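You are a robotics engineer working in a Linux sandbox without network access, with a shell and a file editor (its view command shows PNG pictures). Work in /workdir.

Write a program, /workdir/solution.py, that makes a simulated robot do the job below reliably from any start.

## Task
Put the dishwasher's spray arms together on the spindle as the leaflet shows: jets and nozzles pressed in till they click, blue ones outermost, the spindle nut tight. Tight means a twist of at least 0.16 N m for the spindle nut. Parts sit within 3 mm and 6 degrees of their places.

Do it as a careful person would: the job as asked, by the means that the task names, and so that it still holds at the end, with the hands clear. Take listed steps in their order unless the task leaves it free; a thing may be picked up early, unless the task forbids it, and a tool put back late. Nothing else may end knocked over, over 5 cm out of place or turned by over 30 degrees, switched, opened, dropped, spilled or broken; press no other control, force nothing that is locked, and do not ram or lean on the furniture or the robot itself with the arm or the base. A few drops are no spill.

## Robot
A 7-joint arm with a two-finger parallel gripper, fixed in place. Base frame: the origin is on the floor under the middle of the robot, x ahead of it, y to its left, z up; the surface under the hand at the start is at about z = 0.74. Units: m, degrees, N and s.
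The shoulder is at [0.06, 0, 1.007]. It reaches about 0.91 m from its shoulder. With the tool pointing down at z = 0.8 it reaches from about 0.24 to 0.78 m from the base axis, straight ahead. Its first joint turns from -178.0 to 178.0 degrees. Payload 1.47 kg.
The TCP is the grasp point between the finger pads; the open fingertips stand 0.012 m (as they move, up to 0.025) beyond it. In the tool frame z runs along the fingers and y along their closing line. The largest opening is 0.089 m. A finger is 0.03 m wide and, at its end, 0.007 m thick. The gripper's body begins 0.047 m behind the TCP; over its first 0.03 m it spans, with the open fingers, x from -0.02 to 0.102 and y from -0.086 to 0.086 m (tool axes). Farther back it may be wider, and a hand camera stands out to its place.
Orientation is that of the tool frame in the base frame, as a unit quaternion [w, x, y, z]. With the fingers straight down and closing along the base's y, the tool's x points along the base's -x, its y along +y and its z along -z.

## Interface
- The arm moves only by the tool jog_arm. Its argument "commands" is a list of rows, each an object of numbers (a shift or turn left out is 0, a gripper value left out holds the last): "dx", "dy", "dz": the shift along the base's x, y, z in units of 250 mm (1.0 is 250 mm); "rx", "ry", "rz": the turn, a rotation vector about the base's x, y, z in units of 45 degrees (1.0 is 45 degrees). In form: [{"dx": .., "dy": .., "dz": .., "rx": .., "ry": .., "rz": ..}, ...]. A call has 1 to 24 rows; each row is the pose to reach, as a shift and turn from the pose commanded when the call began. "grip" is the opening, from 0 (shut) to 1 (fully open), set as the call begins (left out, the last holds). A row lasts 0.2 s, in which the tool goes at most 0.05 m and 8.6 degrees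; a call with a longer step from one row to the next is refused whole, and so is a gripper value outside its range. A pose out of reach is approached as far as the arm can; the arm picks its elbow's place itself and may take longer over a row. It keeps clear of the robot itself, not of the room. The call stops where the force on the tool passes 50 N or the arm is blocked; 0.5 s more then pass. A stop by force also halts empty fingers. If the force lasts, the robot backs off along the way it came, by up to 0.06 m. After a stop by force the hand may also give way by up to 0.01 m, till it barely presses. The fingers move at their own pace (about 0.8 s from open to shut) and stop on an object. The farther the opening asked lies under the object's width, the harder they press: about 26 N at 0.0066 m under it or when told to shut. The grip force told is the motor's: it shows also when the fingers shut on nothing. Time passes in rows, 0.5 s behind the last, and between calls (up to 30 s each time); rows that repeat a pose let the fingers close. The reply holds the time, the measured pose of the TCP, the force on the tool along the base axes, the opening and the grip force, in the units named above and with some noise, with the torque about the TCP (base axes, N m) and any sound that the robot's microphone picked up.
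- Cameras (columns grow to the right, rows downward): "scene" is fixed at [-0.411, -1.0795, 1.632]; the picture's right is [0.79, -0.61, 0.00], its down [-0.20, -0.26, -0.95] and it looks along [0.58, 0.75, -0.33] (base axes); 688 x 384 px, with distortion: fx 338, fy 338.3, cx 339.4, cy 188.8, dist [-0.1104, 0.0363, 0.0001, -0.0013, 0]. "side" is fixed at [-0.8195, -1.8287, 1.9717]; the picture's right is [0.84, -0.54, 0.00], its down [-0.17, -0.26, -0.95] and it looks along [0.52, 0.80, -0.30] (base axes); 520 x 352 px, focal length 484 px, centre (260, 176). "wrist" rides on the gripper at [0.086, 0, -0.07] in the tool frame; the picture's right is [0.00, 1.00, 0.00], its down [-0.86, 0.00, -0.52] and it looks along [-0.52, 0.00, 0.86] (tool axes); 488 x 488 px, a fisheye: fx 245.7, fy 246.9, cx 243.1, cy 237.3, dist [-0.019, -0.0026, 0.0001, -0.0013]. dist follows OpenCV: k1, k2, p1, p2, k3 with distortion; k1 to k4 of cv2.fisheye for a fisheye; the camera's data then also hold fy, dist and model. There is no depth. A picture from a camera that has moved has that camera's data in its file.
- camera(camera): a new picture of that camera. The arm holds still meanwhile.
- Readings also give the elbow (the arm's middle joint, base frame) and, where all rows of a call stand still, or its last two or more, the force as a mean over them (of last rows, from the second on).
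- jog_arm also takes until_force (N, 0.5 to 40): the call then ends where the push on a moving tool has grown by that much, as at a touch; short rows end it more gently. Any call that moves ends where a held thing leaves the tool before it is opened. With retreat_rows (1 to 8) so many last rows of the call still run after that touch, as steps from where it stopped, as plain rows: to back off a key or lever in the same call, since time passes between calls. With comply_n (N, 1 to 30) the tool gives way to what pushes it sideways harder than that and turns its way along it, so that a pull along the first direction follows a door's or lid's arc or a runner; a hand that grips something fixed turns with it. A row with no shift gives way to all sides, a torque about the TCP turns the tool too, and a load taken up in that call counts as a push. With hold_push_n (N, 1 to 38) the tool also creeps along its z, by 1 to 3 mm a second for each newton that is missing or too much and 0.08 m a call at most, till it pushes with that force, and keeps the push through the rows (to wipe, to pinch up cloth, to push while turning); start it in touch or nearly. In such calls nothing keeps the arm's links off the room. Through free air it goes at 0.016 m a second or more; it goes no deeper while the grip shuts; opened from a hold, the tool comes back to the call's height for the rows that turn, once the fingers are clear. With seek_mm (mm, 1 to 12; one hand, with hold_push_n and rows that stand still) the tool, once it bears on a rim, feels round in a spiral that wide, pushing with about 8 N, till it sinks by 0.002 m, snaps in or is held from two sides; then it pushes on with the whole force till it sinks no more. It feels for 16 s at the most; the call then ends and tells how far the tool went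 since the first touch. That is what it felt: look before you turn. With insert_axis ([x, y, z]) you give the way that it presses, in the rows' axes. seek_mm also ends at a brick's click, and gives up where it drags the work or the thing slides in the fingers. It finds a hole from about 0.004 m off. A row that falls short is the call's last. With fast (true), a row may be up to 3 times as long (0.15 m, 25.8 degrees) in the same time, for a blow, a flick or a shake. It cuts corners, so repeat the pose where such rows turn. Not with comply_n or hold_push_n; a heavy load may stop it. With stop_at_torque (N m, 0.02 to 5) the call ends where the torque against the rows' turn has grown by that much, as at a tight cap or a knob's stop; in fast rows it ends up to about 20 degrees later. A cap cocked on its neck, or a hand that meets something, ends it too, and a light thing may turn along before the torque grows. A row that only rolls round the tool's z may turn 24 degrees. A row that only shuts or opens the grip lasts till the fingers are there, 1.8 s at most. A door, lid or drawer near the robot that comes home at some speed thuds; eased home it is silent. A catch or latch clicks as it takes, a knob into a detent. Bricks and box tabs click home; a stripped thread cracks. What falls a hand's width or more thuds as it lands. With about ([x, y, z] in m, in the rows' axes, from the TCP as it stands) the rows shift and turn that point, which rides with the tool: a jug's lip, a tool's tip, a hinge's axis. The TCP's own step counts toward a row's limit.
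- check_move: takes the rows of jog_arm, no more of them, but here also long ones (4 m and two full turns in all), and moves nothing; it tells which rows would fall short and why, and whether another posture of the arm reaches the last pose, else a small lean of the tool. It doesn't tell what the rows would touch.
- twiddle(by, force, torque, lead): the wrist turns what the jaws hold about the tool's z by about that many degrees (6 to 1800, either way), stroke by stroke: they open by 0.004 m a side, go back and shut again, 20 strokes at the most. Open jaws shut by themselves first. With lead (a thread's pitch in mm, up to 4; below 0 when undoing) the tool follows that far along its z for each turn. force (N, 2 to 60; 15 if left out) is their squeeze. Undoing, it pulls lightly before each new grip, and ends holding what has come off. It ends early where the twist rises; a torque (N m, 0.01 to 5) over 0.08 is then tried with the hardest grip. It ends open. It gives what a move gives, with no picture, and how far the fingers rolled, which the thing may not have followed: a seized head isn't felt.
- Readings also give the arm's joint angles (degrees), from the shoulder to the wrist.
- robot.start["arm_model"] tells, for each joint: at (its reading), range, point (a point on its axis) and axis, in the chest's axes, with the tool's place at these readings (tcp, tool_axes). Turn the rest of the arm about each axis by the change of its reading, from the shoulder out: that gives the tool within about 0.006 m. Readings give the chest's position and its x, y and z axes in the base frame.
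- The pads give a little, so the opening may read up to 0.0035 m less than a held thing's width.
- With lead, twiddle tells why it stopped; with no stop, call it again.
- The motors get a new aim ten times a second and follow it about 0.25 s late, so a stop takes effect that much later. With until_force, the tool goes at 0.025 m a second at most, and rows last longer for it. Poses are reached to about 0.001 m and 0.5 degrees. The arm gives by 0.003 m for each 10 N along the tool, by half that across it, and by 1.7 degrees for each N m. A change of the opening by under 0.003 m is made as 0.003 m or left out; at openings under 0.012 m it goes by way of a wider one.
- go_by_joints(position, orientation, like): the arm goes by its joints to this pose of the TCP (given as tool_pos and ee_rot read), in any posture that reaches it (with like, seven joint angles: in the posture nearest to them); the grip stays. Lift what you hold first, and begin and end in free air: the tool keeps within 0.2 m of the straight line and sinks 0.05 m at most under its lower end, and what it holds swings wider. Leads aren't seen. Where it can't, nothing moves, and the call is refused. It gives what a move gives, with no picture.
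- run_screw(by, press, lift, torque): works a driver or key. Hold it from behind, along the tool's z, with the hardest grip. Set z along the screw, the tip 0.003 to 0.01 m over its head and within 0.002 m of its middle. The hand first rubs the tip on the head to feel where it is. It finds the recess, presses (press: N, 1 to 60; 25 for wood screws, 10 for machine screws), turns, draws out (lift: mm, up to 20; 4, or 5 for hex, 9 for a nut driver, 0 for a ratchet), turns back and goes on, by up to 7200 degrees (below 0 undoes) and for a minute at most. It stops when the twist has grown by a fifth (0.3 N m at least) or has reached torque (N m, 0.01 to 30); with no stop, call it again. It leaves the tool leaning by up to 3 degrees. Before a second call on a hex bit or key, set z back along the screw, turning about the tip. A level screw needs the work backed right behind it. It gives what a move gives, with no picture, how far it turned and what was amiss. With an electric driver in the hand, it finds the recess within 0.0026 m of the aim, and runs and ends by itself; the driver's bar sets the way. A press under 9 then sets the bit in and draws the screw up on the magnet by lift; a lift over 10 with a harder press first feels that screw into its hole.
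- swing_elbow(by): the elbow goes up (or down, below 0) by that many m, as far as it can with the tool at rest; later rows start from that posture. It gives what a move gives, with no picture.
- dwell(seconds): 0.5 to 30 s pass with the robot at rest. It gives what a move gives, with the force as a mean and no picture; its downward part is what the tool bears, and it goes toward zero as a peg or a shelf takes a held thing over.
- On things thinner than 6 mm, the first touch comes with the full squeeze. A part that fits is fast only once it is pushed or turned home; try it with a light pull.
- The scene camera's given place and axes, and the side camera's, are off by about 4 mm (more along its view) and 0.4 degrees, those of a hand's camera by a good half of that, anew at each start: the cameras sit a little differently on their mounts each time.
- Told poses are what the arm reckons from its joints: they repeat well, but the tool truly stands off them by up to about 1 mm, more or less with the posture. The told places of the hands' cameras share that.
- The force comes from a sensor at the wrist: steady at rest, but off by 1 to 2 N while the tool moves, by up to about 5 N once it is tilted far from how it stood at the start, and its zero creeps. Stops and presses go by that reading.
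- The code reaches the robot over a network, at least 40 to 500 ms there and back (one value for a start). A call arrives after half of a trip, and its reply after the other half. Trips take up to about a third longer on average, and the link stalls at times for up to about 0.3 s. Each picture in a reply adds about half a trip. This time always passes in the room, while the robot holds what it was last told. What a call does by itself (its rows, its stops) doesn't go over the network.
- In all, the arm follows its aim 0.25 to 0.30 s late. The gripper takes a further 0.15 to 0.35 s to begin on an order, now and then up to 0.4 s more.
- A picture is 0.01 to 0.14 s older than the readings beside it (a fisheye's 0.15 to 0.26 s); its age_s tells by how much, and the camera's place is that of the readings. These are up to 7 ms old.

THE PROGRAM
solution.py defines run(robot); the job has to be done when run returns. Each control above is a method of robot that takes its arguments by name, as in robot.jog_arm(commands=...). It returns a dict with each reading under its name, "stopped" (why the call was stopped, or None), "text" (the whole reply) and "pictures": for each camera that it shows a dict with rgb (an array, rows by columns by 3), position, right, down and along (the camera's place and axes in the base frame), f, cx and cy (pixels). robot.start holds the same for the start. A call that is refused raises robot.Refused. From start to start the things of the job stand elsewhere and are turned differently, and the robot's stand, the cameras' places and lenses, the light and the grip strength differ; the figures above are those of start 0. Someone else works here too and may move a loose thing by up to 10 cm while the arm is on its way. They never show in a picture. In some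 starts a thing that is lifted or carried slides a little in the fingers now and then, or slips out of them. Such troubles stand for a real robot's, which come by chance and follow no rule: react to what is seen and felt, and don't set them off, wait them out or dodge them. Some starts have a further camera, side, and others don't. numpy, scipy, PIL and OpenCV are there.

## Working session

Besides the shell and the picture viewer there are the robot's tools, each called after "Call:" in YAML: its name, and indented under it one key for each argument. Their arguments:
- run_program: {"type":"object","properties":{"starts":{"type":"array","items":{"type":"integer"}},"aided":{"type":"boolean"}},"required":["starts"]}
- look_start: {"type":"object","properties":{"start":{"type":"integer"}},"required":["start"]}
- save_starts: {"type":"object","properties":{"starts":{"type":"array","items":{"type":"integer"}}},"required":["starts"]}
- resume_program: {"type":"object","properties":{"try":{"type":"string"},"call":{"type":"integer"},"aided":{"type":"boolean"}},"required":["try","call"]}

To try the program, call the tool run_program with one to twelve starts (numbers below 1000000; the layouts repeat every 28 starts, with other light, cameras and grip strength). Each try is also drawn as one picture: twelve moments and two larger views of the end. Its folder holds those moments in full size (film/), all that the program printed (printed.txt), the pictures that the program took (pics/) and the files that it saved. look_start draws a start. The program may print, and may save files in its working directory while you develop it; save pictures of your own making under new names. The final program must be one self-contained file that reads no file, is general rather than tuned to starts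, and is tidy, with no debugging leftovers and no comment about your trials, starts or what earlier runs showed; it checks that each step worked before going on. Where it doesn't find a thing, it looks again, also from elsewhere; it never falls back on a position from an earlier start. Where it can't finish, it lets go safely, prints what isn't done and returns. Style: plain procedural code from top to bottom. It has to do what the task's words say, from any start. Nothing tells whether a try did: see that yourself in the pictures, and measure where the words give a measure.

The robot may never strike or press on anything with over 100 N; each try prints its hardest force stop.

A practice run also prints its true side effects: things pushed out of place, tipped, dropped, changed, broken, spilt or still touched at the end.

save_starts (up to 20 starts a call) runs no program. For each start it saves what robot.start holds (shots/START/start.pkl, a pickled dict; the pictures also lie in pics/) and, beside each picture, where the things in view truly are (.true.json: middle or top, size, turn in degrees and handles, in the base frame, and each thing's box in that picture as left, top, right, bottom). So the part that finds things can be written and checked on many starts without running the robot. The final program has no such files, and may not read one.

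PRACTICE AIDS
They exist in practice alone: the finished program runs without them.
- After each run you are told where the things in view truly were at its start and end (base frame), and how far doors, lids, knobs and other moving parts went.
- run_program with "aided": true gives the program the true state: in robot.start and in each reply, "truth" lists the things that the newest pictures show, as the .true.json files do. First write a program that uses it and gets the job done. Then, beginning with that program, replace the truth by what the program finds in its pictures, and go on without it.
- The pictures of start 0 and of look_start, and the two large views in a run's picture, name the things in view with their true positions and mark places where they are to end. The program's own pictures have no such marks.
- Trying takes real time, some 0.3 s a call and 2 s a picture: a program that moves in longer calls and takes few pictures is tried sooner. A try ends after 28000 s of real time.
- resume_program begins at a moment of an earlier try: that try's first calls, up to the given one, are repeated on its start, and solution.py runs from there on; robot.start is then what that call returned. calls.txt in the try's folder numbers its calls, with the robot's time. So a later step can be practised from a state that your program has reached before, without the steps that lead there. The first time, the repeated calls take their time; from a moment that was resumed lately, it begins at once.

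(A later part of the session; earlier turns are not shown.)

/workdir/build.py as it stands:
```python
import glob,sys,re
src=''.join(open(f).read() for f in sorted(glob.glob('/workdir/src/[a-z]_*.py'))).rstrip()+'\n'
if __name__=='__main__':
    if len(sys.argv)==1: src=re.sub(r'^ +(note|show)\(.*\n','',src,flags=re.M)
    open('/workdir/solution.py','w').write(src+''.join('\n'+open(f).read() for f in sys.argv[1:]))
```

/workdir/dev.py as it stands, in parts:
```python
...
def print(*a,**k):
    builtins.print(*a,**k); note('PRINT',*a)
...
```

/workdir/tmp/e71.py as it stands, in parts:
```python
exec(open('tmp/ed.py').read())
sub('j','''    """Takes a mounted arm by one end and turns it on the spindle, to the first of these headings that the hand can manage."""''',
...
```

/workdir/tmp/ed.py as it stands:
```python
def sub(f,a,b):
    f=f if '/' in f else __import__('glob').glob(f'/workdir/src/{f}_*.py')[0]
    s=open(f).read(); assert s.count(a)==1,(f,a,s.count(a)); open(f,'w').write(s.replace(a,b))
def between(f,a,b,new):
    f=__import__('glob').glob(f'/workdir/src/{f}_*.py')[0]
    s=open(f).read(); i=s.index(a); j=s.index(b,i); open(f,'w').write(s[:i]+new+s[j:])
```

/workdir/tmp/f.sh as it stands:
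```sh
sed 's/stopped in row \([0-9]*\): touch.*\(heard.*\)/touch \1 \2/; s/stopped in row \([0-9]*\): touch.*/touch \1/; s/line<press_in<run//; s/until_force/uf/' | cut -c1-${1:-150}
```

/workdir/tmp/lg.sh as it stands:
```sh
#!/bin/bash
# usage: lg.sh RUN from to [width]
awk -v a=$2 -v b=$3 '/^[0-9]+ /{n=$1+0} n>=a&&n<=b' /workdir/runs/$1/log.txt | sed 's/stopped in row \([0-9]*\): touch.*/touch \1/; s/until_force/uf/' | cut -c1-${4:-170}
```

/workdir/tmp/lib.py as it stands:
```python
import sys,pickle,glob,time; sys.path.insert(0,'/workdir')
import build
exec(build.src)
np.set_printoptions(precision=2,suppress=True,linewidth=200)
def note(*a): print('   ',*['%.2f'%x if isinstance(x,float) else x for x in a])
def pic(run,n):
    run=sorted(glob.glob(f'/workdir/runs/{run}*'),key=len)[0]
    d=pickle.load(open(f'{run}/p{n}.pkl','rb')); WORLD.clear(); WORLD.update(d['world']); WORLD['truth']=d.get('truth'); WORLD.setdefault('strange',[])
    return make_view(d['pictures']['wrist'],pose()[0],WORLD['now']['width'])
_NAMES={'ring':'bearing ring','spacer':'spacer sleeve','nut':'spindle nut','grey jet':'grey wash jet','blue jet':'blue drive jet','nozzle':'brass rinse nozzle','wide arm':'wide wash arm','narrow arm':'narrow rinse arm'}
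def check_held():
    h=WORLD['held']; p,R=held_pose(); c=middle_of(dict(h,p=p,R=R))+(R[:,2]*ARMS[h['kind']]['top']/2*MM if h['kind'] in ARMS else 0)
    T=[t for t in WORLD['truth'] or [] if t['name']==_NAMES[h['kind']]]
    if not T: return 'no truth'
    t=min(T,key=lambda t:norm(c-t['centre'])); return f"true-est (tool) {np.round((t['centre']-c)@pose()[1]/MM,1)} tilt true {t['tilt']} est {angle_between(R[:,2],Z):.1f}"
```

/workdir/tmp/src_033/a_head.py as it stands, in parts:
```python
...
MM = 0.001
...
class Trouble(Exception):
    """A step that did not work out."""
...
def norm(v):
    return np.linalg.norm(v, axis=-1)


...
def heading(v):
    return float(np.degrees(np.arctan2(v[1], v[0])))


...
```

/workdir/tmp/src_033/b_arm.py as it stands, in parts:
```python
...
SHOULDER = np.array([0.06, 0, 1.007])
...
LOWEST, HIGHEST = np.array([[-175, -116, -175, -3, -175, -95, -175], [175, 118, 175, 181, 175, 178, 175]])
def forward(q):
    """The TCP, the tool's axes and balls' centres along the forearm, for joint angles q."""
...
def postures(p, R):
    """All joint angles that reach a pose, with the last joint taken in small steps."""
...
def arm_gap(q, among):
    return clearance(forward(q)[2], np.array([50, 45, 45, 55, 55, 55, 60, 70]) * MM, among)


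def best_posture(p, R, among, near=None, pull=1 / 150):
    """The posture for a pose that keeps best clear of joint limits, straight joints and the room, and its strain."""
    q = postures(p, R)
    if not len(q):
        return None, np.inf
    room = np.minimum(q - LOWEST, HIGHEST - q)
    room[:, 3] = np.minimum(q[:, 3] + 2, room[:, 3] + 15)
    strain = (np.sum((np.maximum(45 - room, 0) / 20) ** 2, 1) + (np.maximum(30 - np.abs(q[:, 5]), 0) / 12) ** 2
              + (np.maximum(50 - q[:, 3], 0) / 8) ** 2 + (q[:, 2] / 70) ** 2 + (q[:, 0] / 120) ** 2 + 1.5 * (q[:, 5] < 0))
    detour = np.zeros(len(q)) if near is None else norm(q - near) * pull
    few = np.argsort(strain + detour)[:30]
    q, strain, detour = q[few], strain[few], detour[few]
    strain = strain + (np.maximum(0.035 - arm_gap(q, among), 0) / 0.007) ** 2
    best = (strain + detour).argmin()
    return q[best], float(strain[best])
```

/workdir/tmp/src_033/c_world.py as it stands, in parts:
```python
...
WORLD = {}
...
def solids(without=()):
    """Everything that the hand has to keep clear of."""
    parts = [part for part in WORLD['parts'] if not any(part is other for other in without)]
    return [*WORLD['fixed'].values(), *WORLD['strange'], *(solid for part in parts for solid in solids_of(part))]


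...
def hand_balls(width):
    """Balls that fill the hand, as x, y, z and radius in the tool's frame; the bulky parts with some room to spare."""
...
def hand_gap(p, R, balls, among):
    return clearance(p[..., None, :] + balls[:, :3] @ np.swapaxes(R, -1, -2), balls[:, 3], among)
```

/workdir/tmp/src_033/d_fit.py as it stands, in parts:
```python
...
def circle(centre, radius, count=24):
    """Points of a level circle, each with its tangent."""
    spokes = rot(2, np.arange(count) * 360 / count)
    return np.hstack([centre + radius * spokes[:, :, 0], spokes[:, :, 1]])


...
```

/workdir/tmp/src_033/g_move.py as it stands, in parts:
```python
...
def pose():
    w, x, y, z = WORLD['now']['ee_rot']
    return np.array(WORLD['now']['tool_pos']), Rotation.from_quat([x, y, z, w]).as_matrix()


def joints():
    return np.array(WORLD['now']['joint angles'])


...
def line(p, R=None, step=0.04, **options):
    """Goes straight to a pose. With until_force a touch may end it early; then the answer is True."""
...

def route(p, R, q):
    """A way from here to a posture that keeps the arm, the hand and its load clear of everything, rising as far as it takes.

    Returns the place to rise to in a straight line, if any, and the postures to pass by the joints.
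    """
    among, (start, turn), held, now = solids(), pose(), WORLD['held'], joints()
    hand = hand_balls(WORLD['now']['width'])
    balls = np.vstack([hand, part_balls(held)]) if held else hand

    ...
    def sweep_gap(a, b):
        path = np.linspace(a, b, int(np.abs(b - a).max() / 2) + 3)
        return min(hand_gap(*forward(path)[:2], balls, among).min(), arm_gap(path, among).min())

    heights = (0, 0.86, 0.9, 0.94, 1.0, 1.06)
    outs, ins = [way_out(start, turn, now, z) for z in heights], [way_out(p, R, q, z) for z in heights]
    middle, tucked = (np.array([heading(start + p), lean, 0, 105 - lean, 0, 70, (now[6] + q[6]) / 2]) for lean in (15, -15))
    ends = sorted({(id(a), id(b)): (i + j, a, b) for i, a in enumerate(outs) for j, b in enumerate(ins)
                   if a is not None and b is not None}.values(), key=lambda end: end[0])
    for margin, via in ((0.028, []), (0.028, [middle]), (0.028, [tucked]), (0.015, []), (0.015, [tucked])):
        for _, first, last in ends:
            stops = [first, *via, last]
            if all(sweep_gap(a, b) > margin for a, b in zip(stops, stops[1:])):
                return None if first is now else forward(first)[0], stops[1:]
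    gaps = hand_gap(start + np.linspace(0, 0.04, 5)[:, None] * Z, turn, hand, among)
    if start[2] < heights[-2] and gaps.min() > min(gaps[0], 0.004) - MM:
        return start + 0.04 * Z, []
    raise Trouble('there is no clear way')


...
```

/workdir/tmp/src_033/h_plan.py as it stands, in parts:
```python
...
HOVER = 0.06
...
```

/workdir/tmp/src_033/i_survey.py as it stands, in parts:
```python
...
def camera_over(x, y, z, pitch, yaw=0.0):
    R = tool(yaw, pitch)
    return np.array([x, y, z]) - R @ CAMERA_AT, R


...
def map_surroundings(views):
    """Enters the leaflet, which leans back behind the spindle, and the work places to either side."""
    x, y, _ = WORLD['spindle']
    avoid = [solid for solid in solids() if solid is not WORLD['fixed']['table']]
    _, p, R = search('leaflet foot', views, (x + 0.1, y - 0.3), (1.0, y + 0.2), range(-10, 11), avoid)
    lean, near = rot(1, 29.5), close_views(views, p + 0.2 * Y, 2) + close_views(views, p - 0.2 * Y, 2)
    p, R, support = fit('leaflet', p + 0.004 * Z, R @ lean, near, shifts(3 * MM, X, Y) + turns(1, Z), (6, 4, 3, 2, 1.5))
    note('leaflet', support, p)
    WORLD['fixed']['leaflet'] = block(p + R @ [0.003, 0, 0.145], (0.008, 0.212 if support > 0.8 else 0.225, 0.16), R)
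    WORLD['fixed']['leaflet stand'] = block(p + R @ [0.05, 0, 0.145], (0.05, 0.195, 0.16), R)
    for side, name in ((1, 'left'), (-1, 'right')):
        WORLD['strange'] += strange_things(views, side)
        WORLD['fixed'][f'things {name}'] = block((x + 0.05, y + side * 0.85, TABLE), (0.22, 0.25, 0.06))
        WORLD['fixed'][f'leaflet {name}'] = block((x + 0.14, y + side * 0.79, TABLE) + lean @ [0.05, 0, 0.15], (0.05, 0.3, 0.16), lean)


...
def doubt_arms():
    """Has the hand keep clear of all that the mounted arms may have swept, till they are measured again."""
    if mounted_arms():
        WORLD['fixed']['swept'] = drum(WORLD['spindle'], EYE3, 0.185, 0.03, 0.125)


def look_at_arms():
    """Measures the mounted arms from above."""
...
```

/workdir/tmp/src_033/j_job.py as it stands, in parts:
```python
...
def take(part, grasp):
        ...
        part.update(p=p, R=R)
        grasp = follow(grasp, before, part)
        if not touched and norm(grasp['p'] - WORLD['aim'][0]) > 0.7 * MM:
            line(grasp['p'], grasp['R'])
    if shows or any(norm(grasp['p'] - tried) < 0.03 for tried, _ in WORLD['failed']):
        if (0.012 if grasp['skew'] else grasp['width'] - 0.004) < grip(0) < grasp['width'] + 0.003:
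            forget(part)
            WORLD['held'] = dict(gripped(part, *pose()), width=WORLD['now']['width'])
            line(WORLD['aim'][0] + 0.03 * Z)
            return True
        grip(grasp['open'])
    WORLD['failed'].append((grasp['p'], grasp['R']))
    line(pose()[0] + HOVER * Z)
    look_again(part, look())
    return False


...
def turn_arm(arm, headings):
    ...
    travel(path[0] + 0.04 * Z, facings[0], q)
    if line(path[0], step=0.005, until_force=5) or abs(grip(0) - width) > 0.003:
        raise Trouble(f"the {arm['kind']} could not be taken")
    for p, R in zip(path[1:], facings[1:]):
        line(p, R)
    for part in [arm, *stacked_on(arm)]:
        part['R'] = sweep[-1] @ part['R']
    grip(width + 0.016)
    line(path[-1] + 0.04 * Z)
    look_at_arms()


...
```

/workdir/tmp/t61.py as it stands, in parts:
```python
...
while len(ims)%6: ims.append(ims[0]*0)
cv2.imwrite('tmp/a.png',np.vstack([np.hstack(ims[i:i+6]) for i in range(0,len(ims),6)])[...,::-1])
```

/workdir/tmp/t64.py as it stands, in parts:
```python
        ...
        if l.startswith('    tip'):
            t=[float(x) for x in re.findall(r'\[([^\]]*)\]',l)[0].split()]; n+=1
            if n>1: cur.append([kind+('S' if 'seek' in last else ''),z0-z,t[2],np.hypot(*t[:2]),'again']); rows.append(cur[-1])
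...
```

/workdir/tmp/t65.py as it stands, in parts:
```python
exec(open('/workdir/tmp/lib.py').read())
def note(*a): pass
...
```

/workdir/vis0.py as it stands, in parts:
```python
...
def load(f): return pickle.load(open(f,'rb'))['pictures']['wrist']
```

```bash
cd /workdir && grep -A3 "^258 " runs/033_start38/log.txt | cut -c1-600; tail -3 runs/033_start38/calls.txt | cut -c1-300; tmp/lg.sh 033_start31 175 290 170 | grep -v "PIC\|scan<\|true-est\| Rz \|  arm \|held" | tmp/f.sh 170 | head -90
```

```text
258 455s line<travel<look_at_arms  [ 631.7 -153.3 1001.5] e[ -0.4  -0.3 -10.4] F[0.0, 0.7, 0.1] w25.3  ['out of reach, approached as far as the arm can: row 2 (row 2: joint 2, 5 at its end (1 is at the shoulder); short by 0.012 m and 1.0 degrees)']
259 456s line<travel<look_at_arms  [ 631.8 -153.5 1003.2] e[-0.3 -0.5 -8.7] F[-0.1, 0.6, 0.2] w25.3  ['out of reach, approached as far as the arm can: row 1 (row 1: joint 2, 5 at its end (1 is at the shoulder); short by 0.008 m and 1.0 degrees)']
    PRINT spacer: the arm fell short of its aim
260 457s free_hand<run<run {'seconds': 1} [ 631.8 -153.4 1003.2] e F[0.0, 0.5, 0.2] w25.3  
265 467.4 s dwell
266 469.3 s dwell
267 471.2 s dwell
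176 401s line<enter<set_in  [633.5 147.8 834.5] e[-0.4  0.1 -0.7] F[4.5, 2.7, 2.4] w17.6  
177 404s line<lower<enter {'uf': 8} [634.8 147.9 818.8] e[ 0.9  0.2 10.9] F[4.5, 3.0, 4.4] w17.6 touch 10
    high 1.93
178 406s line<lower<set_in {'uf': 19} [634.9 147.4 816.9] e[ 0.1 -0.5 28.1] F[4.2, 3.5, 5.0] w17.9 touch 10
179 408s line<set_in<press_in  [632.7 145.6 819.5] e[-0.7  0.9  0.2] F[5.5, 3.9, 5.0] w17.6  
180 410s grip<let_go<set_in  [632.1 144.8 818.5] e[-1.3  0.1 -0.8] F[3.8, 3.3, 3.4] w25.3  
181 411s line<set_in<press_in  [632.5 144.8 848.5] e[-0.9  0.1 -0.8] F[4.3, 2.9, 2.4] w25.3  
    STEP ('grey jet', 'wide arm', array([-0.05,  0.  ,  0.02]))
    TAKE grey jet [380.06 314.43 749.97] axis [-0.   -1.   -0.03] tool [ 0.    0.09 -1.  ] total 2.77 False
182 414s grip<take<fetch  [632.5 144.9 848.4] e[-0.9  0.2 -0.9] F[4.6, 3.0, 2.3] w32.3  
183 416s line<travel<take  [630.6 144.6 939. ] e[-1.9 -0.3 -1. ] F[4.4, 2.6, 2.4] w32.3  
184 418s line<travel<take  [632.6 145.8 940.2] e[0.1 0.9 0.2] F[4.4, 3.1, 2.7] w32.3  
185 424s by_joints<travel<take  [379.7 298.2 859.8] e[-0.3 -0.1 -0.2] F[-0.4, 1.1, 0.2] w32.3   q[ 97.   1. -55. 136.   8.  40. 126.]
186 426s line<travel<take  [379.6 298.  826.7] e[-0.4 -0.3 -0.5] F[-0.1, 0.5, 0.2] w32.3  
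    changed [380.01 315.72 748.95] [-0.75 -0.66 -0.01]
    TAKE grey jet [380.01 315.72 748.95] axis [-0.75 -0.66 -0.01] tool [-0. -0. -1.] total 4.60 False
188 430s by_joints<travel<take  [ 322.1  345.4 1111.6] e[-0.2  0.1 -0.3] F[0.3, 1.5, -0.5] w32.3   q[ 19. -32.  17. 133.  46.  59. 126.]
    REFUSED go_by_joints it found no way there; nothing moved [-55.76462792639377, -72.23368372654443, 86.2379061505942, 128.57210953241332, 73.71961984695278, 81.8711468
    REFUSED go_by_joints it found no way there; nothing moved [-18.482313963196884, -52.216841863272215, 51.818953075297095, 130.83605476620664, 59.95980992347639, 70.235
189 433s by_joints<travel<take  [ 300.6  360.2 1118. ] e[-0.3  0.1  0. ] F[0.3, 1.8, 0.4] w32.3   q[  1. -42.  34. 132.  53.  64. 129.]
    REFUSED go_by_joints it found no way there; nothing moved [-55.76462792639377, -72.23368372654443, 86.23790615059418, 128.57210953241332, 73.71961984695278, 81.871146
    REFUSED go_by_joints it found no way there; nothing moved [-27.382313963196886, -57.16684186327221, 60.26895307529709, 130.38605476620666, 63.25980992347639, 72.78557
    REFUSED go_by_joints it found no way there; nothing moved [-13.191156981598443, -49.63342093163611, 47.284476537648544, 131.29302738310332, 58.0299049617382, 68.24278
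    REFUSED go_by_joints it found no way there; nothing moved [-4.676462792639377, -45.11336837265444, 39.49379061505942, 131.8372109532413, 54.89196198469528, 65.5171146
190 436s line<by_joints<travel  [ 297.6  366.3 1109. ] e[-0.1 -0.1  0.2] F[0.4, 1.6, 0.3] w32.3  
    REFUSED go_by_joints it found no way there; nothing moved [-55.76462792639377, -72.23368372654443, 86.23790615059418, 128.57210953241332, 73.71961984695278, 81.871146
    REFUSED go_by_joints it found no way there; nothing moved [-27.732313963196884, -57.366841863272214, 61.61895307529709, 130.43605476620667, 62.65980992347639, 72.0855
    REFUSED go_by_joints it found no way there; nothing moved [-13.716156981598441, -49.93342093163611, 49.30947653764855, 131.36802738310334, 57.1299049617382, 67.192786
    REFUSED go_by_joints it found no way there; nothing moved [-5.306462792639377, -45.47336837265444, 41.92379061505942, 131.92721095324134, 53.81196198469528, 64.257114
191 440s line<by_joints<travel  [ 296.5  370.7 1098.9] e[ 0.1 -0.  -0.3] F[0.6, 1.3, 0.3] w32.3  
    REFUSED go_by_joints it found no way there; nothing moved [-55.76462792639377, -72.23368372654443, 86.23790615059418, 128.57210953241332, 73.71961984695278, 81.871146
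    REFUSED go_by_joints it found no way there; nothing moved [-27.482313963196884, -57.116841863272214, 62.56895307529709, 130.58605476620664, 61.65980992347639, 71.0355
    REFUSED go_by_joints it found no way there; nothing moved [-13.341156981598441, -49.55842093163611, 50.73447653764855, 131.59302738310333, 55.6299049617382, 65.617786
    REFUSED go_by_joints it found no way there; nothing moved [-4.856462792639378, -45.023368372654446, 43.63379061505942, 132.19721095324132, 52.011961984695276, 62.3671
192 443s line<by_joints<travel  [ 295.8  373.3 1089.6] e[ 0.  -0.6 -0.1] F[0.7, 1.3, 0.3] w32.3  
    REFUSED go_by_joints it found no way there; nothing moved [-55.76462792639377, -72.23368372654443, 86.23790615059418, 128.57210953241332, 73.71961984695278, 81.871146
    REFUSED go_by_joints it found no way there; nothing moved [-27.082313963196885, -56.76684186327221, 63.218953075297094, 130.73605476620668, 60.50980992347639, 70.1355
    REFUSED go_by_joints it found no way there; nothing moved [-12.741156981598444, -49.0334209316361, 51.70947653764855, 131.81802738310333, 53.9049049617382, 64.2677867
    REFUSED go_by_joints it found no way there; nothing moved [-4.136462792639378, -44.39336837265444, 44.80379061505942, 132.46721095324133, 49.941961984695276, 60.74711
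193 446s line<by_joints<travel  [ 295.7  375.  1081.5] e[ 0.5 -0.3 -0.1] F[0.5, 1.4, 0.5] w32.3  
    REFUSED go_by_joints it found no way there; nothing moved [-55.76462792639377, -72.23368372654443, 86.23790615059418, 128.57210953241332, 73.71961984695278, 81.871146
    REFUSED go_by_joints it found no way there; nothing moved [-26.732313963196884, -56.31684186327222, 63.81895307529709, 130.78605476620666, 59.15980992347639, 69.33557
    REFUSED go_by_joints it found no way there; nothing moved [-12.216156981598441, -48.358420931636104, 52.60947653764855, 131.89302738310334, 51.8799049617382, 63.06778
    REFUSED go_by_joints it found no way there; nothing moved [-3.506462792639377, -43.58336837265444, 45.88379061505942, 132.55721095324134, 47.511961984695276, 59.30711
194 450s line<by_joints<travel  [ 294.9  376.1 1074.5] e[-0.3  0.   0.2] F[0.6, 1.5, 0.7] w32.3  
    REFUSED go_by_joints it found no way there; nothing moved [-55.76462792639377, -72.23368372654443, 86.23790615059418, 128.57210953241332, 73.71961984695278, 81.871146
    REFUSED go_by_joints it found no way there; nothing moved [-26.332313963196885, -55.966841863272215, 64.2189530752971, 130.98605476620668, 58.059809923476394, 68.6355
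    REFUSED go_by_joints it found no way there; nothing moved [-11.616156981598444, -47.83342093163611, 53.20947653764855, 132.19302738310333, 50.22990496173819, 62.01778
    REFUSED go_by_joints it found no way there; nothing moved [-2.786462792639378, -42.953368372654445, 46.603790615059424, 132.91721095324135, 45.53196198469528, 58.0471
195 453s line<by_joints<travel  [ 295.   375.8 1067.9] e[ 0.1 -0.1  0.3] F[0.8, 1.1, 0.5] w32.3  
    REFUSED go_by_joints it found no way there; nothing moved [-55.76462792639377, -72.23368372654443, 86.23790615059418, 128.57210953241332, 73.71961984695278, 81.871146
    REFUSED go_by_joints it found no way there; nothing moved [-26.832313963196885, -56.06684186327222, 65.06895307529709, 130.98605476620668, 57.50980992347639, 68.53557
    REFUSED go_by_joints it found no way there; nothing moved [-12.366156981598444, -47.983420931636104, 54.48447653764855, 132.19302738310333, 49.4049049617382, 61.86778
    REFUSED go_by_joints it found no way there; nothing moved [-3.6864627926393774, -43.133368372654445, 48.13379061505942, 132.91721095324135, 44.54196198469528, 57.8671
196 456s line<by_joints<travel  [ 295.5  375.5 1061.1] e[ 0.2 -0.   0.2] F[0.9, 1.5, 0.7] w32.3  
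    REFUSED go_by_joints it found no way there; nothing moved [-55.76462792639377, -72.23368372654443, 86.23790615059418, 128.57210953241332, 73.71961984695278, 81.871146
    REFUSED go_by_joints it found no way there; nothing moved [-26.632313963196886, -55.616841863272214, 65.4689530752971, 131.03605476620666, 56.25980992347639, 68.08557
    REFUSED go_by_joints it found no way there; nothing moved [-12.066156981598443, -47.30842093163611, 55.08447653764855, 132.26802738310334, 47.5299049617382, 61.192786
    REFUSED go_by_joints it found no way there; nothing moved [-3.3264627926393775, -42.32336837265444, 48.853790615059424, 133.00721095324133, 42.29196198469528, 57.0571
197 460s line<by_joints<travel  [ 295.9  374.2 1054.7] e[-0.1 -0.1 -0.1] F[0.8, 1.2, 0.6] w32.3  
    REFUSED go_by_joints it found no way there; nothing moved [-55.76462792639377, -72.23368372654443, 86.23790615059418, 128.57210953241332, 73.71961984695278, 81.871146
    REFUSED go_by_joints it found no way there; nothing moved [-26.232313963196884, -55.116841863272214, 65.56895307529709, 131.18605476620667, 55.059809923476394, 67.685
    REFUSED go_by_joints it found no way there; nothing moved [-11.466156981598441, -46.55842093163611, 55.23447653764855, 132.49302738310334, 45.72990496173819, 60.59278
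    REFUSED go_by_joints it found no way there; nothing moved [-2.6064627926393777, -41.423368372654444, 49.03379061505942, 133.27721095324134, 40.13196198469528, 56.3371
198 463s line<by_joints<travel  [ 296.3  372.  1050. ] e[-0.3 -0.   0.6] F[0.5, 1.3, 0.7] w32.3  
    REFUSED go_by_joints it found no way there; nothing moved [-55.76462792639377, -72.23368372654443, 86.23790615059418, 128.57210953241332, 73.71961984695278, 81.871146
    REFUSED go_by_joints it found no way there; nothing moved [-26.732313963196884, -55.216841863272215, 66.1689530752971, 131.13605476620666, 54.60980992347639, 67.83557
    REFUSED go_by_joints it found no way there; nothing moved [-12.216156981598441, -46.70842093163611, 56.134476537648546, 132.41802738310332, 45.054904961738195, 60.817
    REFUSED go_by_joints it found no way there; nothing moved [-3.506462792639377, -41.603368372654444, 50.11379061505942, 133.18721095324133, 39.32196198469528, 56.60711
199 467s line<by_joints<travel  [ 297.6  370.2 1044.9] e[ 0.2 -0.1 -0. ] F[0.9, 1.1, 0.9] w32.3  
    REFUSED go_by_joints it found no way there; nothing moved [-55.76462792639377, -72.23368372654443, 86.23790615059418, 128.57210953241332, 73.71961984695278, 81.871146
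    REFUSED go_by_joints it found no way there; nothing moved [-26.482313963196884, -54.76684186327221, 66.26895307529709, 131.18605476620667, 53.60980992347639, 67.63557
    REFUSED go_by_joints it found no way there; nothing moved [-11.841156981598441, -46.0334209316361, 56.284476537648544, 132.49302738310334, 43.554904961738195, 60.5177
    REFUSED go_by_joints it found no way there; nothing moved [-3.056462792639377, -40.79336837265444, 50.293790615059415, 133.27721095324134, 37.52196198469528, 56.24711
200 470s line<by_joints<travel  [ 297.7  368.3 1041. ] e[-0.1 -0.1  0.3] F[1.0, 1.4, 0.8] w32.3  
    REFUSED go_by_joints it found no way there; nothing moved [-55.76462792639377, -72.23368372654443, 86.23790615059418, 128.57210953241332, 73.71961984695278, 81.871146
    REFUSED go_by_joints it found no way there; nothing moved [-26.932313963196886, -54.91684186327221, 66.81895307529709, 131.23605476620668, 53.20980992347639, 67.73557
    REFUSED go_by_joints it found no way there; nothing moved [-12.516156981598442, -46.25842093163611, 57.10947653764855, 132.56802738310333, 42.954904961738194, 60.6677
    REFUSED go_by_joints it found no way there; nothing moved [-3.866462792639377, -41.063368372654445, 51.28379061505942, 133.36721095324134, 36.80196198469528, 56.42711
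201 473s line<by_joints<travel  [ 298.7  366.  1036.3] e[0.1 0.1 0.3] F[0.7, 1.2, 0.6] w32.3  
    PRINT grey jet: the arm does not get there
202 475s free_hand<run<run {'seconds': 1} [ 298.6  366.  1036.3] e F[0.6, 1.2, 0.8] w32.3  
203 479s by_joints<travel<look_at_arms  [555.7  94.4 970.2] e[ 0.2  0.3 -0.5] F[0.9, 0.9, 1.0] w32.3   q[ 17.  -3.  -5. 125.  -5.  44.  15.]
204 482s grip<look_at_arms<take_stock  [555.9  94.4 970.9] e[0.4 0.3 0.2] F[0.9, 0.6, 1.0] w88.3  
207 486s by_joints<travel<scan  [ 615.6 -204.5  940.6] e[ 0.1  1.4 -0.1] F[0.3, 0.5, 0.5] w88.3   q[-10.  16. -13. 106.  13.  45. -30.]
    locate narrow arm 0.76
    STEP ('grey jet', 'wide arm', array([-0.05,  0.  ,  0.02]))
    TAKE grey jet [380.43 315.39 749.06] axis [-0.76 -0.66 -0.  ] tool [-0. -0. -1.] total 3.89 False
223 524s grip<take<fetch  [ 420.2 -205.   937.6] e[-0.1  0.9  0.2] F[0.8, 0.7, 0.8] w31.7  
224 528s by_joints<travel<take  [455.4  24.3 849.7] e[ 0.   0.4 -0.1] F[0.4, -0.6, -0.3] w31.7   q[ -8.   8.  26. 131. -35.  63. -77.]
```

```bash
cd /workdir && cat > tmp/t67.py <<'E'
exec(open('/workdir/tmp/lib.py').read())
import re
ref=[];ok=[]
for f in sorted(glob.glob('/workdir/runs/0[23]*/log.txt')):
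    for l in open(f):
        if 'REFUSED go_by' in l:
            m=re.findall(r'\[([^\]]*)\]',l)
            if len(m)==2:
                try: ref.append((np.array(eval(m[0])),np.array(m[1].split(),float),f.split('/')[3],l.split('go_by_joints')[1].split('[')[0]))
                except Exception as e: pass
        elif ' q[' in l: ok.append(np.array(l.split(' q[')[1].split(']')[0].split(),float))
ok=np.array(ok); print(len(ref),len(ok),{r[3] for r in ref})
pickle.dump((ref,ok),open('tmp/refs.pkl','wb'))
import matplotlib; matplotlib.use('Agg'); import matplotlib.pyplot as plt
fig,ax=plt.subplots(2,3,figsize=(16,10)); R=np.array([r[0] for r in ref]); F=np.array([r[1] for r in ref])
eo,er=forward(ok)[2][:,-1],forward(R)[2][:,-1]
for a,(i,j) in zip(ax[0],((0,1),(0,2),(1,2))): a.plot(eo[:,i],eo[:,j],'g.',ms=3); a.plot(er[:,i],er[:,j],'rx'); a.set_title('elbow %d %d'%(i,j))
for a,(i,j) in zip(ax[1],((0,1),(2,3),(4,5))):
    a.plot(ok[:,i],ok[:,j],'g.',ms=3); a.plot(R[:,i],R[:,j],'rx'); a.set_title('q%d q%d'%(i+1,j+1))
    for r,f in zip(R,F): a.plot([r[i],f[i]],[r[j],f[j]],'r-',lw=0.3)
plt.tight_layout(); plt.savefig('tmp/a.png',dpi=80)
E
python3 tmp/t67.py; tmp/lg.sh 033_start31 284 300 200 | grep -v "PIC\|scan<\|true-est\| Rz \|  arm \|held" | tmp/f.sh 200 | head -30
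```

```text
304 4167 {' it found no way there; nothing moved '}
284 661s line<travel<lay_down  [682.6 287.6 867.6] e[0.4 0.5 0.2] F[0.6, 0.2, 0.1] w24.0  
285 665s line<travel<lay_down  [ 612.4  257.2 1058.8] e[ 0.7 -0.5 -1.2] F[0.4, 0.4, -0.1] w24.0  
286 667s by_joints<travel<lay_down  [466.4 304.1 801.8] e[ 0.4 -0.4 -0.6] F[0.4, 0.2, -0.2] w24.0   q[ 28.  24.  10. 114.  -8.  47. -17.]
288 672s line<lay_down<free_hand {'uf': 5} [466.7 305.1 767.3] e[0.7 0.6 1.9] F[0.2, 0.2, 0.0] w24.0 touch 11
289 673s grip<let_go<lay_down  [466.7 305.  767.3] e[ 0.  -0.1  0. ] F[0.3, 0.3, -0.5] w35.8  
290 675s line<lay_down<free_hand  [466.6 305.  807.3] e[-0.1  0.   0. ] F[0.5, 0.4, -0.1] w35.8  
291 677s line<travel<look_at_arms  [466.8 304.9 900.1] e[ 0.2 -0.1  0.1] F[0.2, 0.0, -0.4] w35.8  
292 680s by_joints<travel<look_at_arms  [555.3  95.5 970.6] e[-0.2  1.4 -0.1] F[1.0, 0.8, 0.9] w35.8   q[ 16.  -3.  -4. 125.  -5.  44.  15.]
293 682s grip<look_at_arms<take_stock  [555.5  93.6 970.6] e[-0.  -0.5 -0.1] F[1.5, 0.8, 0.9] w89.0  
296 686s by_joints<travel<scan  [ 615.8 -206.5  940.3] e[ 0.3 -0.6 -0.4] F[1.3, 1.0, 0.3] w89.0   q[-10.  16. -12. 106.  13.  45. -30.]Traceback (most recent call last):
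  File "/workdir/tmp/t67.py", line 14, in <module>
    import matplotlib; matplotlib.use('Agg'); import matplotlib.pyplot as plt
    ^^^^^^^^^^^^^^^^^
ModuleNotFoundError: No module named 'matplotlib'
```

```bash
cd /workdir && cat > tmp/t68.py <<'E'
exec(open('/workdir/tmp/lib.py').read())
ref,ok=pickle.load(open('tmp/refs.pkl','rb'))
R=np.array([r[0] for r in ref]); F=np.array([r[1] for r in ref])
def panel(o,r,f,title):
    im=np.full((480,520,3),255,np.uint8); al=np.vstack([o,r,f]); lo,hi=al.min(0),al.max(0)
    px=lambda v:(int(20+(v[0]-lo[0])/(hi[0]-lo[0])*480),int(460-(v[1]-lo[1])/(hi[1]-lo[1])*430))
    for a,b in zip(r,f): cv2.line(im,px(a),px(b),(200,200,255),1)
    for v in o: cv2.circle(im,px(v),1,(0,150,0),-1)
    for v in r: cv2.circle(im,px(v),3,(0,0,255),1)
    cv2.putText(im,f'{title} x {lo[0]:.2f}..{hi[0]:.2f} y {lo[1]:.2f}..{hi[1]:.2f}',(5,18),0,0.5,0,1); return im
eo,er,ef=(forward(a)[2][:,-1] for a in(ok,R,F))
top=[panel(eo[:,[i,j]],er[:,[i,j]],ef[:,[i,j]],f'elbow{i}{j}') for i,j in((0,1),(0,2),(1,2))]
bot=[panel(ok[:,[i,j]],R[:,[i,j]],F[:,[i,j]],f'q{i+1}q{j+1}') for i,j in((0,1),(2,3),(4,5))]
cv2.imwrite('tmp/a.png',np.vstack([np.hstack(top),np.hstack(bot)]))
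E
python3 tmp/t68.py;  tmp/lg.sh 033_start31 272 284 200 | grep -v "PIC\|scan<\|true-est\| Rz \|  arm \|held" | tmp/f.sh 200 | head -30
```

```text
272 635s line<travel<take  [632.3 194.  999.8] e[ 0.6  0.2 -0.2] F[5.1, 2.6, 3.2] w38.4  
273 638s by_joints<travel<take  [714.1 184.8 933.2] e[0.3 0.9 1.3] F[4.1, 1.4, 2.0] w38.4   q[ 63.  48. -38.  95. -80.  57. -92.]
274 640s by_joints<travel<take  [618.1 260.8 999.8] e[ 0.1 -0.3 -0.2] F[0.4, 0.5, -0.5] w38.4   q[ 21.  34.   8.  65.  -8.  86. -42.]
275 643s line<travel<take  [682.1 288.5 827.2] e[0.4 0.5 0.2] F[0.8, 0.7, -0.1] w38.4  
277 645s line<take<move_aside  [681.9 287.2 802. ] e[-0.3  0.2 -0. ] F[0.5, 0.3, -0.6] w38.4  
278 648s line<take<move_aside {'uf': 5} [682.2 287.6 767.4] e[-0.   0.6  0.4] F[0.5, 0.3, -0.2] w38.4  
    beside 0.93 [-0.34  0.28  0.23] 0.59
280 650s grip<take<move_aside  [682.2 287.6 767.6] e[-0.   0.6  0.6] F[0.4, 0.3, -0.3] w24.0  
281 652s line<take<move_aside  [682.  287.1 797.6] e[-0.2  0.1  0.6] F[0.4, 0.2, -0.3] w24.0  
    PRINT grey jet: there is no clear way
282 656s free_hand<run<run {'seconds': 1} [681.9 287.1 797.4] e F[0.5, 0.2, -0.4] w24.0  
283 658s line<free_hand<run  [682.2 287.1 827.4] e[0.3 0.  0. ] F[0.7, 0.2, -0.3] w24.0  
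284 661s line<travel<lay_down  [682.6 287.6 867.6] e[0.4 0.5 0.2] F[0.6, 0.2, 0.1] w24.0  
```

View /workdir/tmp/a.png

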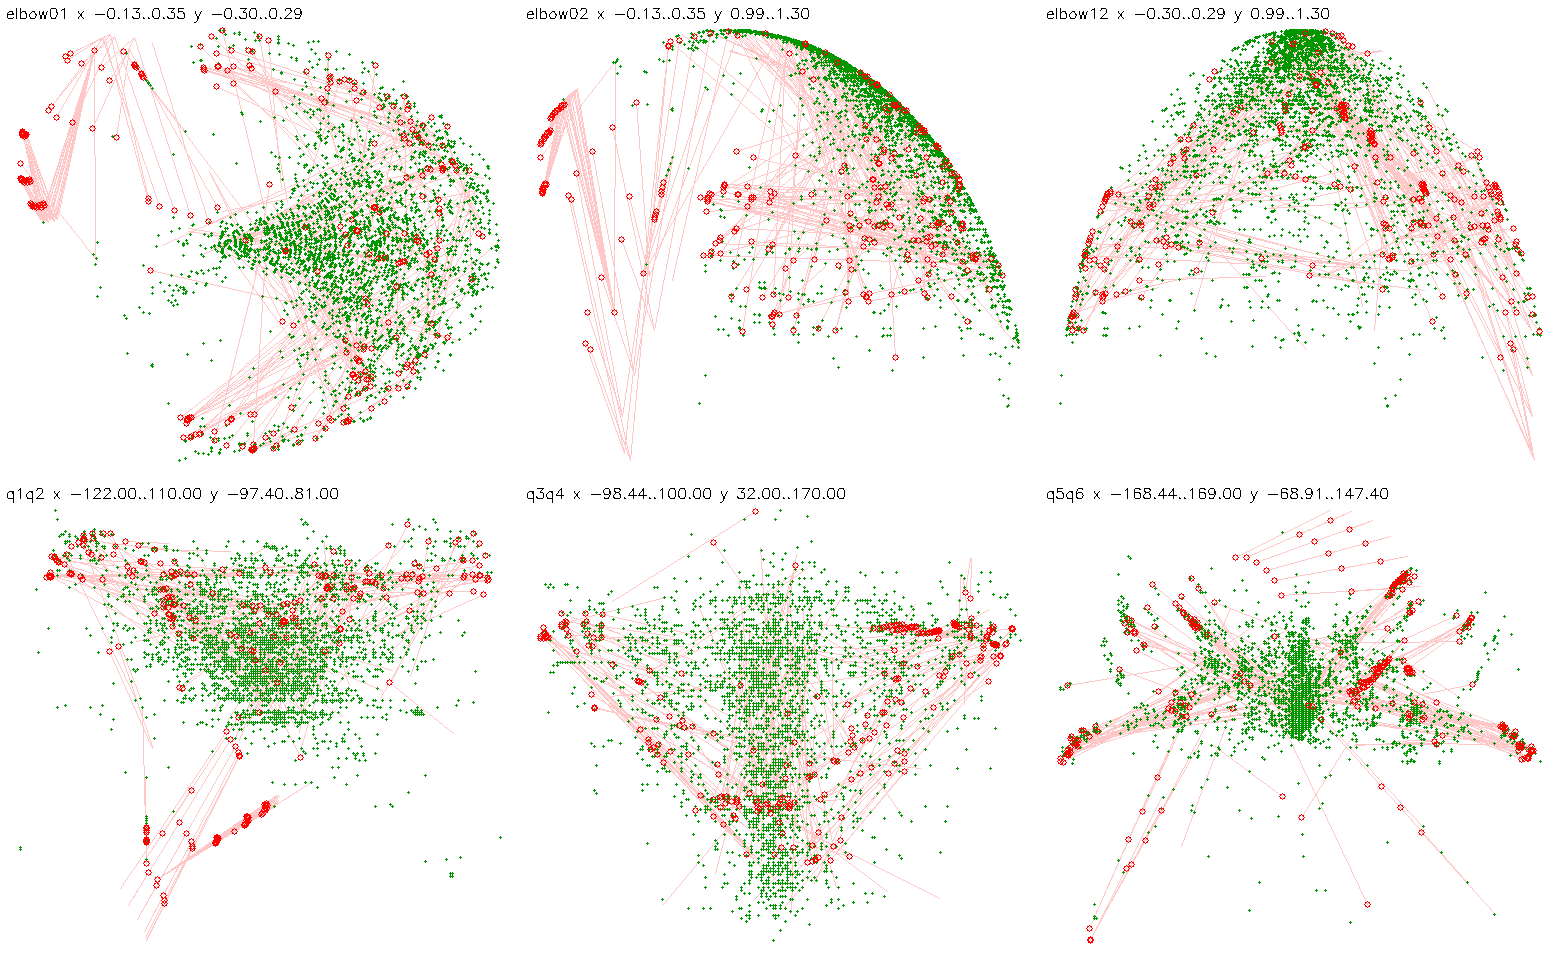

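```bash
cd /workdir && cat > tmp/t69.py <<'E'
exec(open('/workdir/tmp/lib.py').read())
def note(*a): pass
def setq(q,w):
    p,R,_=forward(q); x,y,z,ww=Rotation.from_matrix(R).as_quat()
    WORLD['now']=dict(WORLD['now'],tool_pos=p,ee_rot=[ww,x,y,z],width=w); WORLD['now']['joint angles']=q
pic('033_start38',247); WORLD['held']=None; doubt_arms()
p0,R0=pose(); q0=joints(); print(q0)
x,y,_=WORLD['spindle']; p,R=camera_over(x-0.03,y,1.06,15); q=best_posture(p,R,solids(),q0)[0]; print('goal',q)
names={id(s):n for n,s in WORLD['fixed'].items()}
def who(a,b):
    path=np.linspace(a,b,40); out=[]
    for s in solids():
        g=hand_gap(*forward(path)[:2],hand_balls(0.025),[s]); h=arm_gap(path,[s])
        if min(g.min(),h.min())<0.028: out.append((names.get(id(s),'part'),round(g.min()*1e3),int(g.argmin()),round(h.min()*1e3),int(h.argmin())))
    return out
for z in (0.85,0.89,0.93,0.97,1.0):
    qq=best_posture(np.r_[p0[:2],z],R0,solids(),q0,1/10)[0]; print(z,qq); 
    if qq is None: continue
    q0=qq; setq(qq,0.025); print('   ',who(qq,q))
    for lean in(15,-15): print('   via',who(qq,np.array([heading(p0+p),lean,0,105-lean,0,70,(qq[6]+q[6])/2])))
    try: print('   route',route(p,R,q))
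    except Trouble as e: print(e)
E
python3 tmp/t69.py
```

```text
[  62.3   81.2  -65.2  133.2 -154.3   61.4 -118. ]
goal [  7.39  -5.15  -7.85 126.81  -0.83  43.29   0.  ]
0.85 [  22.55   35.88  -34.77  136.77 -173.56   75.96 -162.  ]
    [('swept', -52, 0, 23, 1), ('part', 26, 0, 50, 0)]
   via [('swept', -53, 1, 17, 2), ('part', 26, 0, 50, 0)]
   via [('swept', -52, 0, 23, 1), ('part', 26, 0, 50, 0)]
   route (array([ 0.63, -0.15,  0.94]), [array([ -7.47, -15.  ,   0.  , 120.  ,   0.  ,  70.  , -81.  ]), array([  7.39,  -5.15,  -7.85, 126.81,  -0.83,  43.29,   0.  ])])
0.89 [  38.23   34.89  -50.5   138.25 -173.42   69.89 -156.  ]
    [('swept', -34, 24, 45, 0)]
   via [('swept', -33, 0, 43, 2)]
   via [('swept', -33, 0, 45, 0)]
   route (array([ 0.63, -0.15,  0.94]), [array([ -7.47, -15.  ,   0.  , 120.  ,   0.  ,  70.  , -78.  ]), array([  7.39,  -5.15,  -7.85, 126.81,  -0.83,  43.29,   0.  ])])
0.93 [  52.05   36.03  -65.11  138.87 -174.83   63.73 -150.  ]
    [('swept', -35, 24, 50, 0)]
   via [('swept', 7, 0, 50, 0)]
   via [('swept', 7, 0, 50, 0)]
   route (array([ 0.63, -0.15,  0.94]), [array([ -7.47, -15.  ,   0.  , 120.  ,   0.  ,  70.  , -75.  ]), array([  7.39,  -5.15,  -7.85, 126.81,  -0.83,  43.29,   0.  ])])
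0.97 [  67.93   60.64  -81.89  138.32 -174.94   56.43 -123.  ]
    [('swept', -69, 26, 49, 7), ('part', 19, 21, 50, 0)]
   via [('swept', -23, 12, 44, 6)]
   via [('swept', -5, 13, 50, 0)]
   route (array([ 0.63, -0.15,  1.01]), [])
1.0 [  3.59  31.69 -22.26 136.37  -2.28 -77.15  12.  ]
    []
   via []
   via []
   route (None, [array([  7.39,  -5.15,  -7.85, 126.81,  -0.83,  43.29,   0.  ])])
```

```bash
cd /workdir && cat > tmp/e72.py <<'E'
exec(open('tmp/ed.py').read())
between('g',"    for margin, via in ((0.028","    raise Trouble('there is no clear way')",'''    ways = [(margin, [first, *via, last]) for margin, via in ((0.028, []), (0.028, [middle]), (0.028, [tucked]), (0.015, []), (0.015, [tucked]))
            for _, first, last in ends]
    ways += [(0.015, [first, via, ends[-1][2]]) for via in high_postures(now, tucked) for first in (now, ends[-1][1])]
    for margin, stops in ways:
        if all(sweep_gap(a, b) > margin for a, b in zip(stops, stops[1:])):
            return None if stops[0] is now else forward(stops[0])[0], stops[1:]
    gaps = hand_gap(start + np.linspace(0, 0.04, 5)[:, None] * Z, turn, hand, among)
    if start[2] < heights[-2] and gaps.min() > min(gaps[0] - MM, 0):
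        return start + 0.04 * Z, []
''')
sub('g','''def route(p, R, q):''','''def high_postures(a, b):
    """Postures scattered about the way between two others that hold the hand high and in front of the robot."""
    chance = np.random.default_rng(0)
    q = np.clip(a + chance.random((400, 1)) * (b - a) + chance.normal(0, 30, (400, 7)), LOWEST + 15, HIGHEST - 15)
    p, _, links = forward(q)
    return q[(p[:, 2] > 1.0) & (p[:, 0] > 0.3) & (links[:, -1, 0] > SHOULDER[0])][:60]


def route(p, R, q):''')
sub('b','''(q[:, 0] / 120) ** 2 + 1.5 * (q[:, 5] < 0))''','''(q[:, 0] / 120) ** 2 + 1.5 * (q[:, 5] < 0)
              + (np.minimum(forward(q)[2][:, -1, 0] - 0.03, 0) / 0.025) ** 2)''')
sub('j','''            line(WORLD['aim'][0] + 0.03 * Z)
            return True''','''            line(WORLD['aim'][0] + HOVER * Z)
            return True''')
sub('i','''    x, y, _ = WORLD['spindle']
    doubt_arms()
''','''    x, y, _ = WORLD['spindle']
''')
sub('j','''    line(path[-1] + 0.04 * Z)
    look_at_arms()''','''    line(path[-1] + 0.04 * Z)
    doubt_arms()
    look_at_arms()''')
E
python3 tmp/e72.py; cat > tmp/t70.py <<'E'
exec(open('/workdir/tmp/lib.py').read())
def note(*a): pass
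def setq(q,w):
    p,R,_=forward(q); x,y,z,ww=Rotation.from_matrix(R).as_quat()
    WORLD['now']=dict(WORLD['now'],tool_pos=p,ee_rot=[ww,x,y,z],width=w); WORLD['now']['joint angles']=q
import re,random
random.seed(1)
cases=[]
for f in sorted(glob.glob('/workdir/runs/03[23]_*/log.txt')):
    cases+=[(f.split('/')[3],l.split()[0]) for l in open(f) if 'PIC look<carry<set_in' in l]
random.shuffle(cases); cases=[('033_start38','247')]+cases[:int(sys.argv[1])]
for run,n in cases:
    pic(run,n); WORLD['held']=None; doubt_arms(); p0,R0=pose(); q0=joints(); x,y,_=WORLD['spindle']; p,R=camera_over(x-0.03,y,1.06,15); out=[]
    t=time.time()
    for z in (0.93,0.97,1.0):
        Q=postures(np.r_[p0[:2],z],R0); Q=Q[norm(Q-q0)<100]
        res=''
        for qq in Q[::max(len(Q)//4,1)]:
            setq(qq,0.025); q=best_posture(p,R,solids(),qq)[0]
            try:
                rise,stops=route(p,R,q); res+='u' if not stops else 'r' if rise is not None else 'd' if len(stops)==1 else 'v' if stops[0][2]==0 else 'X'
            except Trouble: res+='!'
        out.append(res)
    print(run,n,q0.round(),out,'%.1f'%(time.time()-t),flush=True)
E
timeout 500 python3 tmp/t70.py 40
```

```text
033_start38 247 [  62.   81.  -65.  133. -154.   61. -118.] ['rrrrr', 'XXXXX', ''] 4.0
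032_start24 149 [  76.   70.  -67.  131. -144.   39. -136.] ['rrrrr', 'dddd', 'dddd'] 0.4
033_start34 253 [  10.   54.   44.  109. -130.   99.  140.] ['rrrr', 'ddddd', 'ddddd'] 0.8
032_start27 333 [-95.  77.  67. 126. 135.  38. 138.] ['rrrrr', 'XXrrv', 'Xrrrd'] 6.1
032_start22 383 [  72.   72.  -72.  136. -144.   40. -133.] ['rrrrr', 'drrXX', 'drrrX'] 6.6
032_start20 211 [-91.  74.  65. 129. 136.  41. 139.] ['rrrrr', 'XXrrv', 'XXrrv'] 7.3
032_start24 302 [  63.   70.  -71.  133. -146.   42. -135.] ['rrrrr', 'ddddd', 'ddddd'] 0.8
033_start33 161 [  62.   80.  -65.  133. -154.   62. -119.] ['rrrrr', 'XXXXX', ''] 4.8
033_start33 285 [ -49.   62.    2.   72.   77.   94. -134.] ['ddrrr', 'dddrr', 'dddrr'] 0.9
033_start36 417 [  88.   74.  -70.  112. -141.   32. -141.] ['rrrrr', 'drrrr', 'drrrr'] 3.4
033_start29 268 [ -58.   68.   20.   66.   65.   87. -130.] ['drrdrr', 'drrdd', 'ddddr'] 0.8
033_start30 383 [ -48.   32.   40.  131. -141.   81.  150.] ['rrrr', 'rXXrd', 'XXrrd'] 5.6
032_start25 116 [  67.   79.  -64.  135. -153.   63. -121.] ['rrrr', 'vXXX', ''] 4.1
033_start36 251 [  82.   70.  -67.  131. -144.   38. -136.] ['rrrr', 'drrrr', 'drrr'] 4.6
032_start19 160 [-88.  75.  66. 130. 136.  41. 138.] ['rrrrr', 'XXXrv', 'XXrrv'] 10.2
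033_start39 101 [-78.  71.  68. 131. 145.  38. 134.] ['rrrrr', 'rrrrv', 'rrrv'] 5.8
032_start15 120 [-97.  78.  67. 123. 135.  37. 139.] ['rrrrr', 'ddddd', 'ddddd'] 0.4
033_start34 102 [   8.   51.   41.  112. -128.   98.  143.] ['rrrrr', 'dddd', 'dddd'] 0.9
032_start19 435 [ -48.   55.   11.   82.   62.  105. -137.] ['rrrr', 'ddrr', 'ddrrrr'] 1.5
033_start34 169 [  95.   77.  -66.  127. -134.   39. -138.] ['rrrrr', 'ddrrr', 'ddddr'] 1.3
033_start35 225 [-80.  78.  67. 120. 137.  38. 138.] ['rrrrr', 'Xrrrv', 'rrrrv'] 5.8
032_start24 274 [ -31.   36.   38.  129. -143.   87.  150.] ['rrrrr', 'rrddd', 'rrddd'] 1.9
032_start20 124 [  86.   70.  -67.  130. -144.   37. -136.] ['rrrr', 'rvrrr', 'dvrr'] 3.4
032_start27 731 [ -48.   55.   10.   82.   63.  106. -137.] ['rrrr', 'ddrrrX', 'ddrrrX'] 2.0
032_start15 86 [  68.   80.  -64.  135. -153.   62. -119.] ['rrrrr', 'ddddd', ''] 1.8
032_start19 408 [ 39.  59. -10.  71. -73.  90. 129.] ['rrrrr', 'drrrd', 'drrrd'] 1.5
033_start35 424 [ 27.  72. -20.  53. -69.  88. 122.] ['rrrrr', 'drrdd', 'dddd'] 1.1
033_start31 241 [  87.   78.  -66.  130. -135.   41. -136.] ['rrrrr', 'vrrXr', 'drrrX'] 11.5
033_start37 331 [ 36.  60. -19.  74. -70.  87. 131.] ['rrrrrr', 'drrddr', 'drddd'] 1.3
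032_start20 149 [-88.  77.  66. 130. 136.  40. 136.] ['rrrrr', 'XXrrv', 'XXrrv'] 9.1
032_start27 581 [ 50.  66. -30.  69. -60.  83. 127.] ['rrrr', 'dXrr', 'XXrrd'] 2.3
033_start39 351 [ -31.   43.   52.  131. -128.  108.  146.] ['rrrr', 'XXXr', 'XXXvd'] 6.5
032_start14 181 [-76.  77.  66. 121. 138.  39. 138.] ['rrrrr', 'rrrrv', 'rrrrv'] 9.8
032_start25 381 [ 39.  61. -17.  72. -71.  89. 130.] ['rrrrrr', 'ddrrrd', 'ddrrd'] 2.7
032_start17 273 [ -30.   52.  -22.   94.  103.   96. -142.] ['drrrr', 'ddrrd', 'dddr'] 0.7
033_start37 376 [ -51.   60.    4.   71.   68.  110. -134.] ['drrrr', 'ddrrr', 'ddrrr'] 1.4
032_start17 210 [-97.  77.  67. 123. 136.  37. 139.] ['rrrrr', 'Xrrrv', 'Xrrrv'] 8.8
032_start22 220 [-98.  79.  67. 123. 135.  36. 138.] ['rrrrr', 'XXrrv', 'Xrrrv'] 10.1
032_start25 92 [  83.   77.  -66.  131. -136.   41. -136.] ['rrrrr', 'vrrXr', 'vrXrX'] 8.5
033_start33 184 [-84.  77.  66. 130. 136.  40. 135.] ['rrrrr', 'rXXrv', 'XXrrv'] 11.0
032_start19 256 [  94.   74.  -68.  126. -143.   34. -135.] ['rrrr', 'drrr', 'drrrr'] 3.4
```

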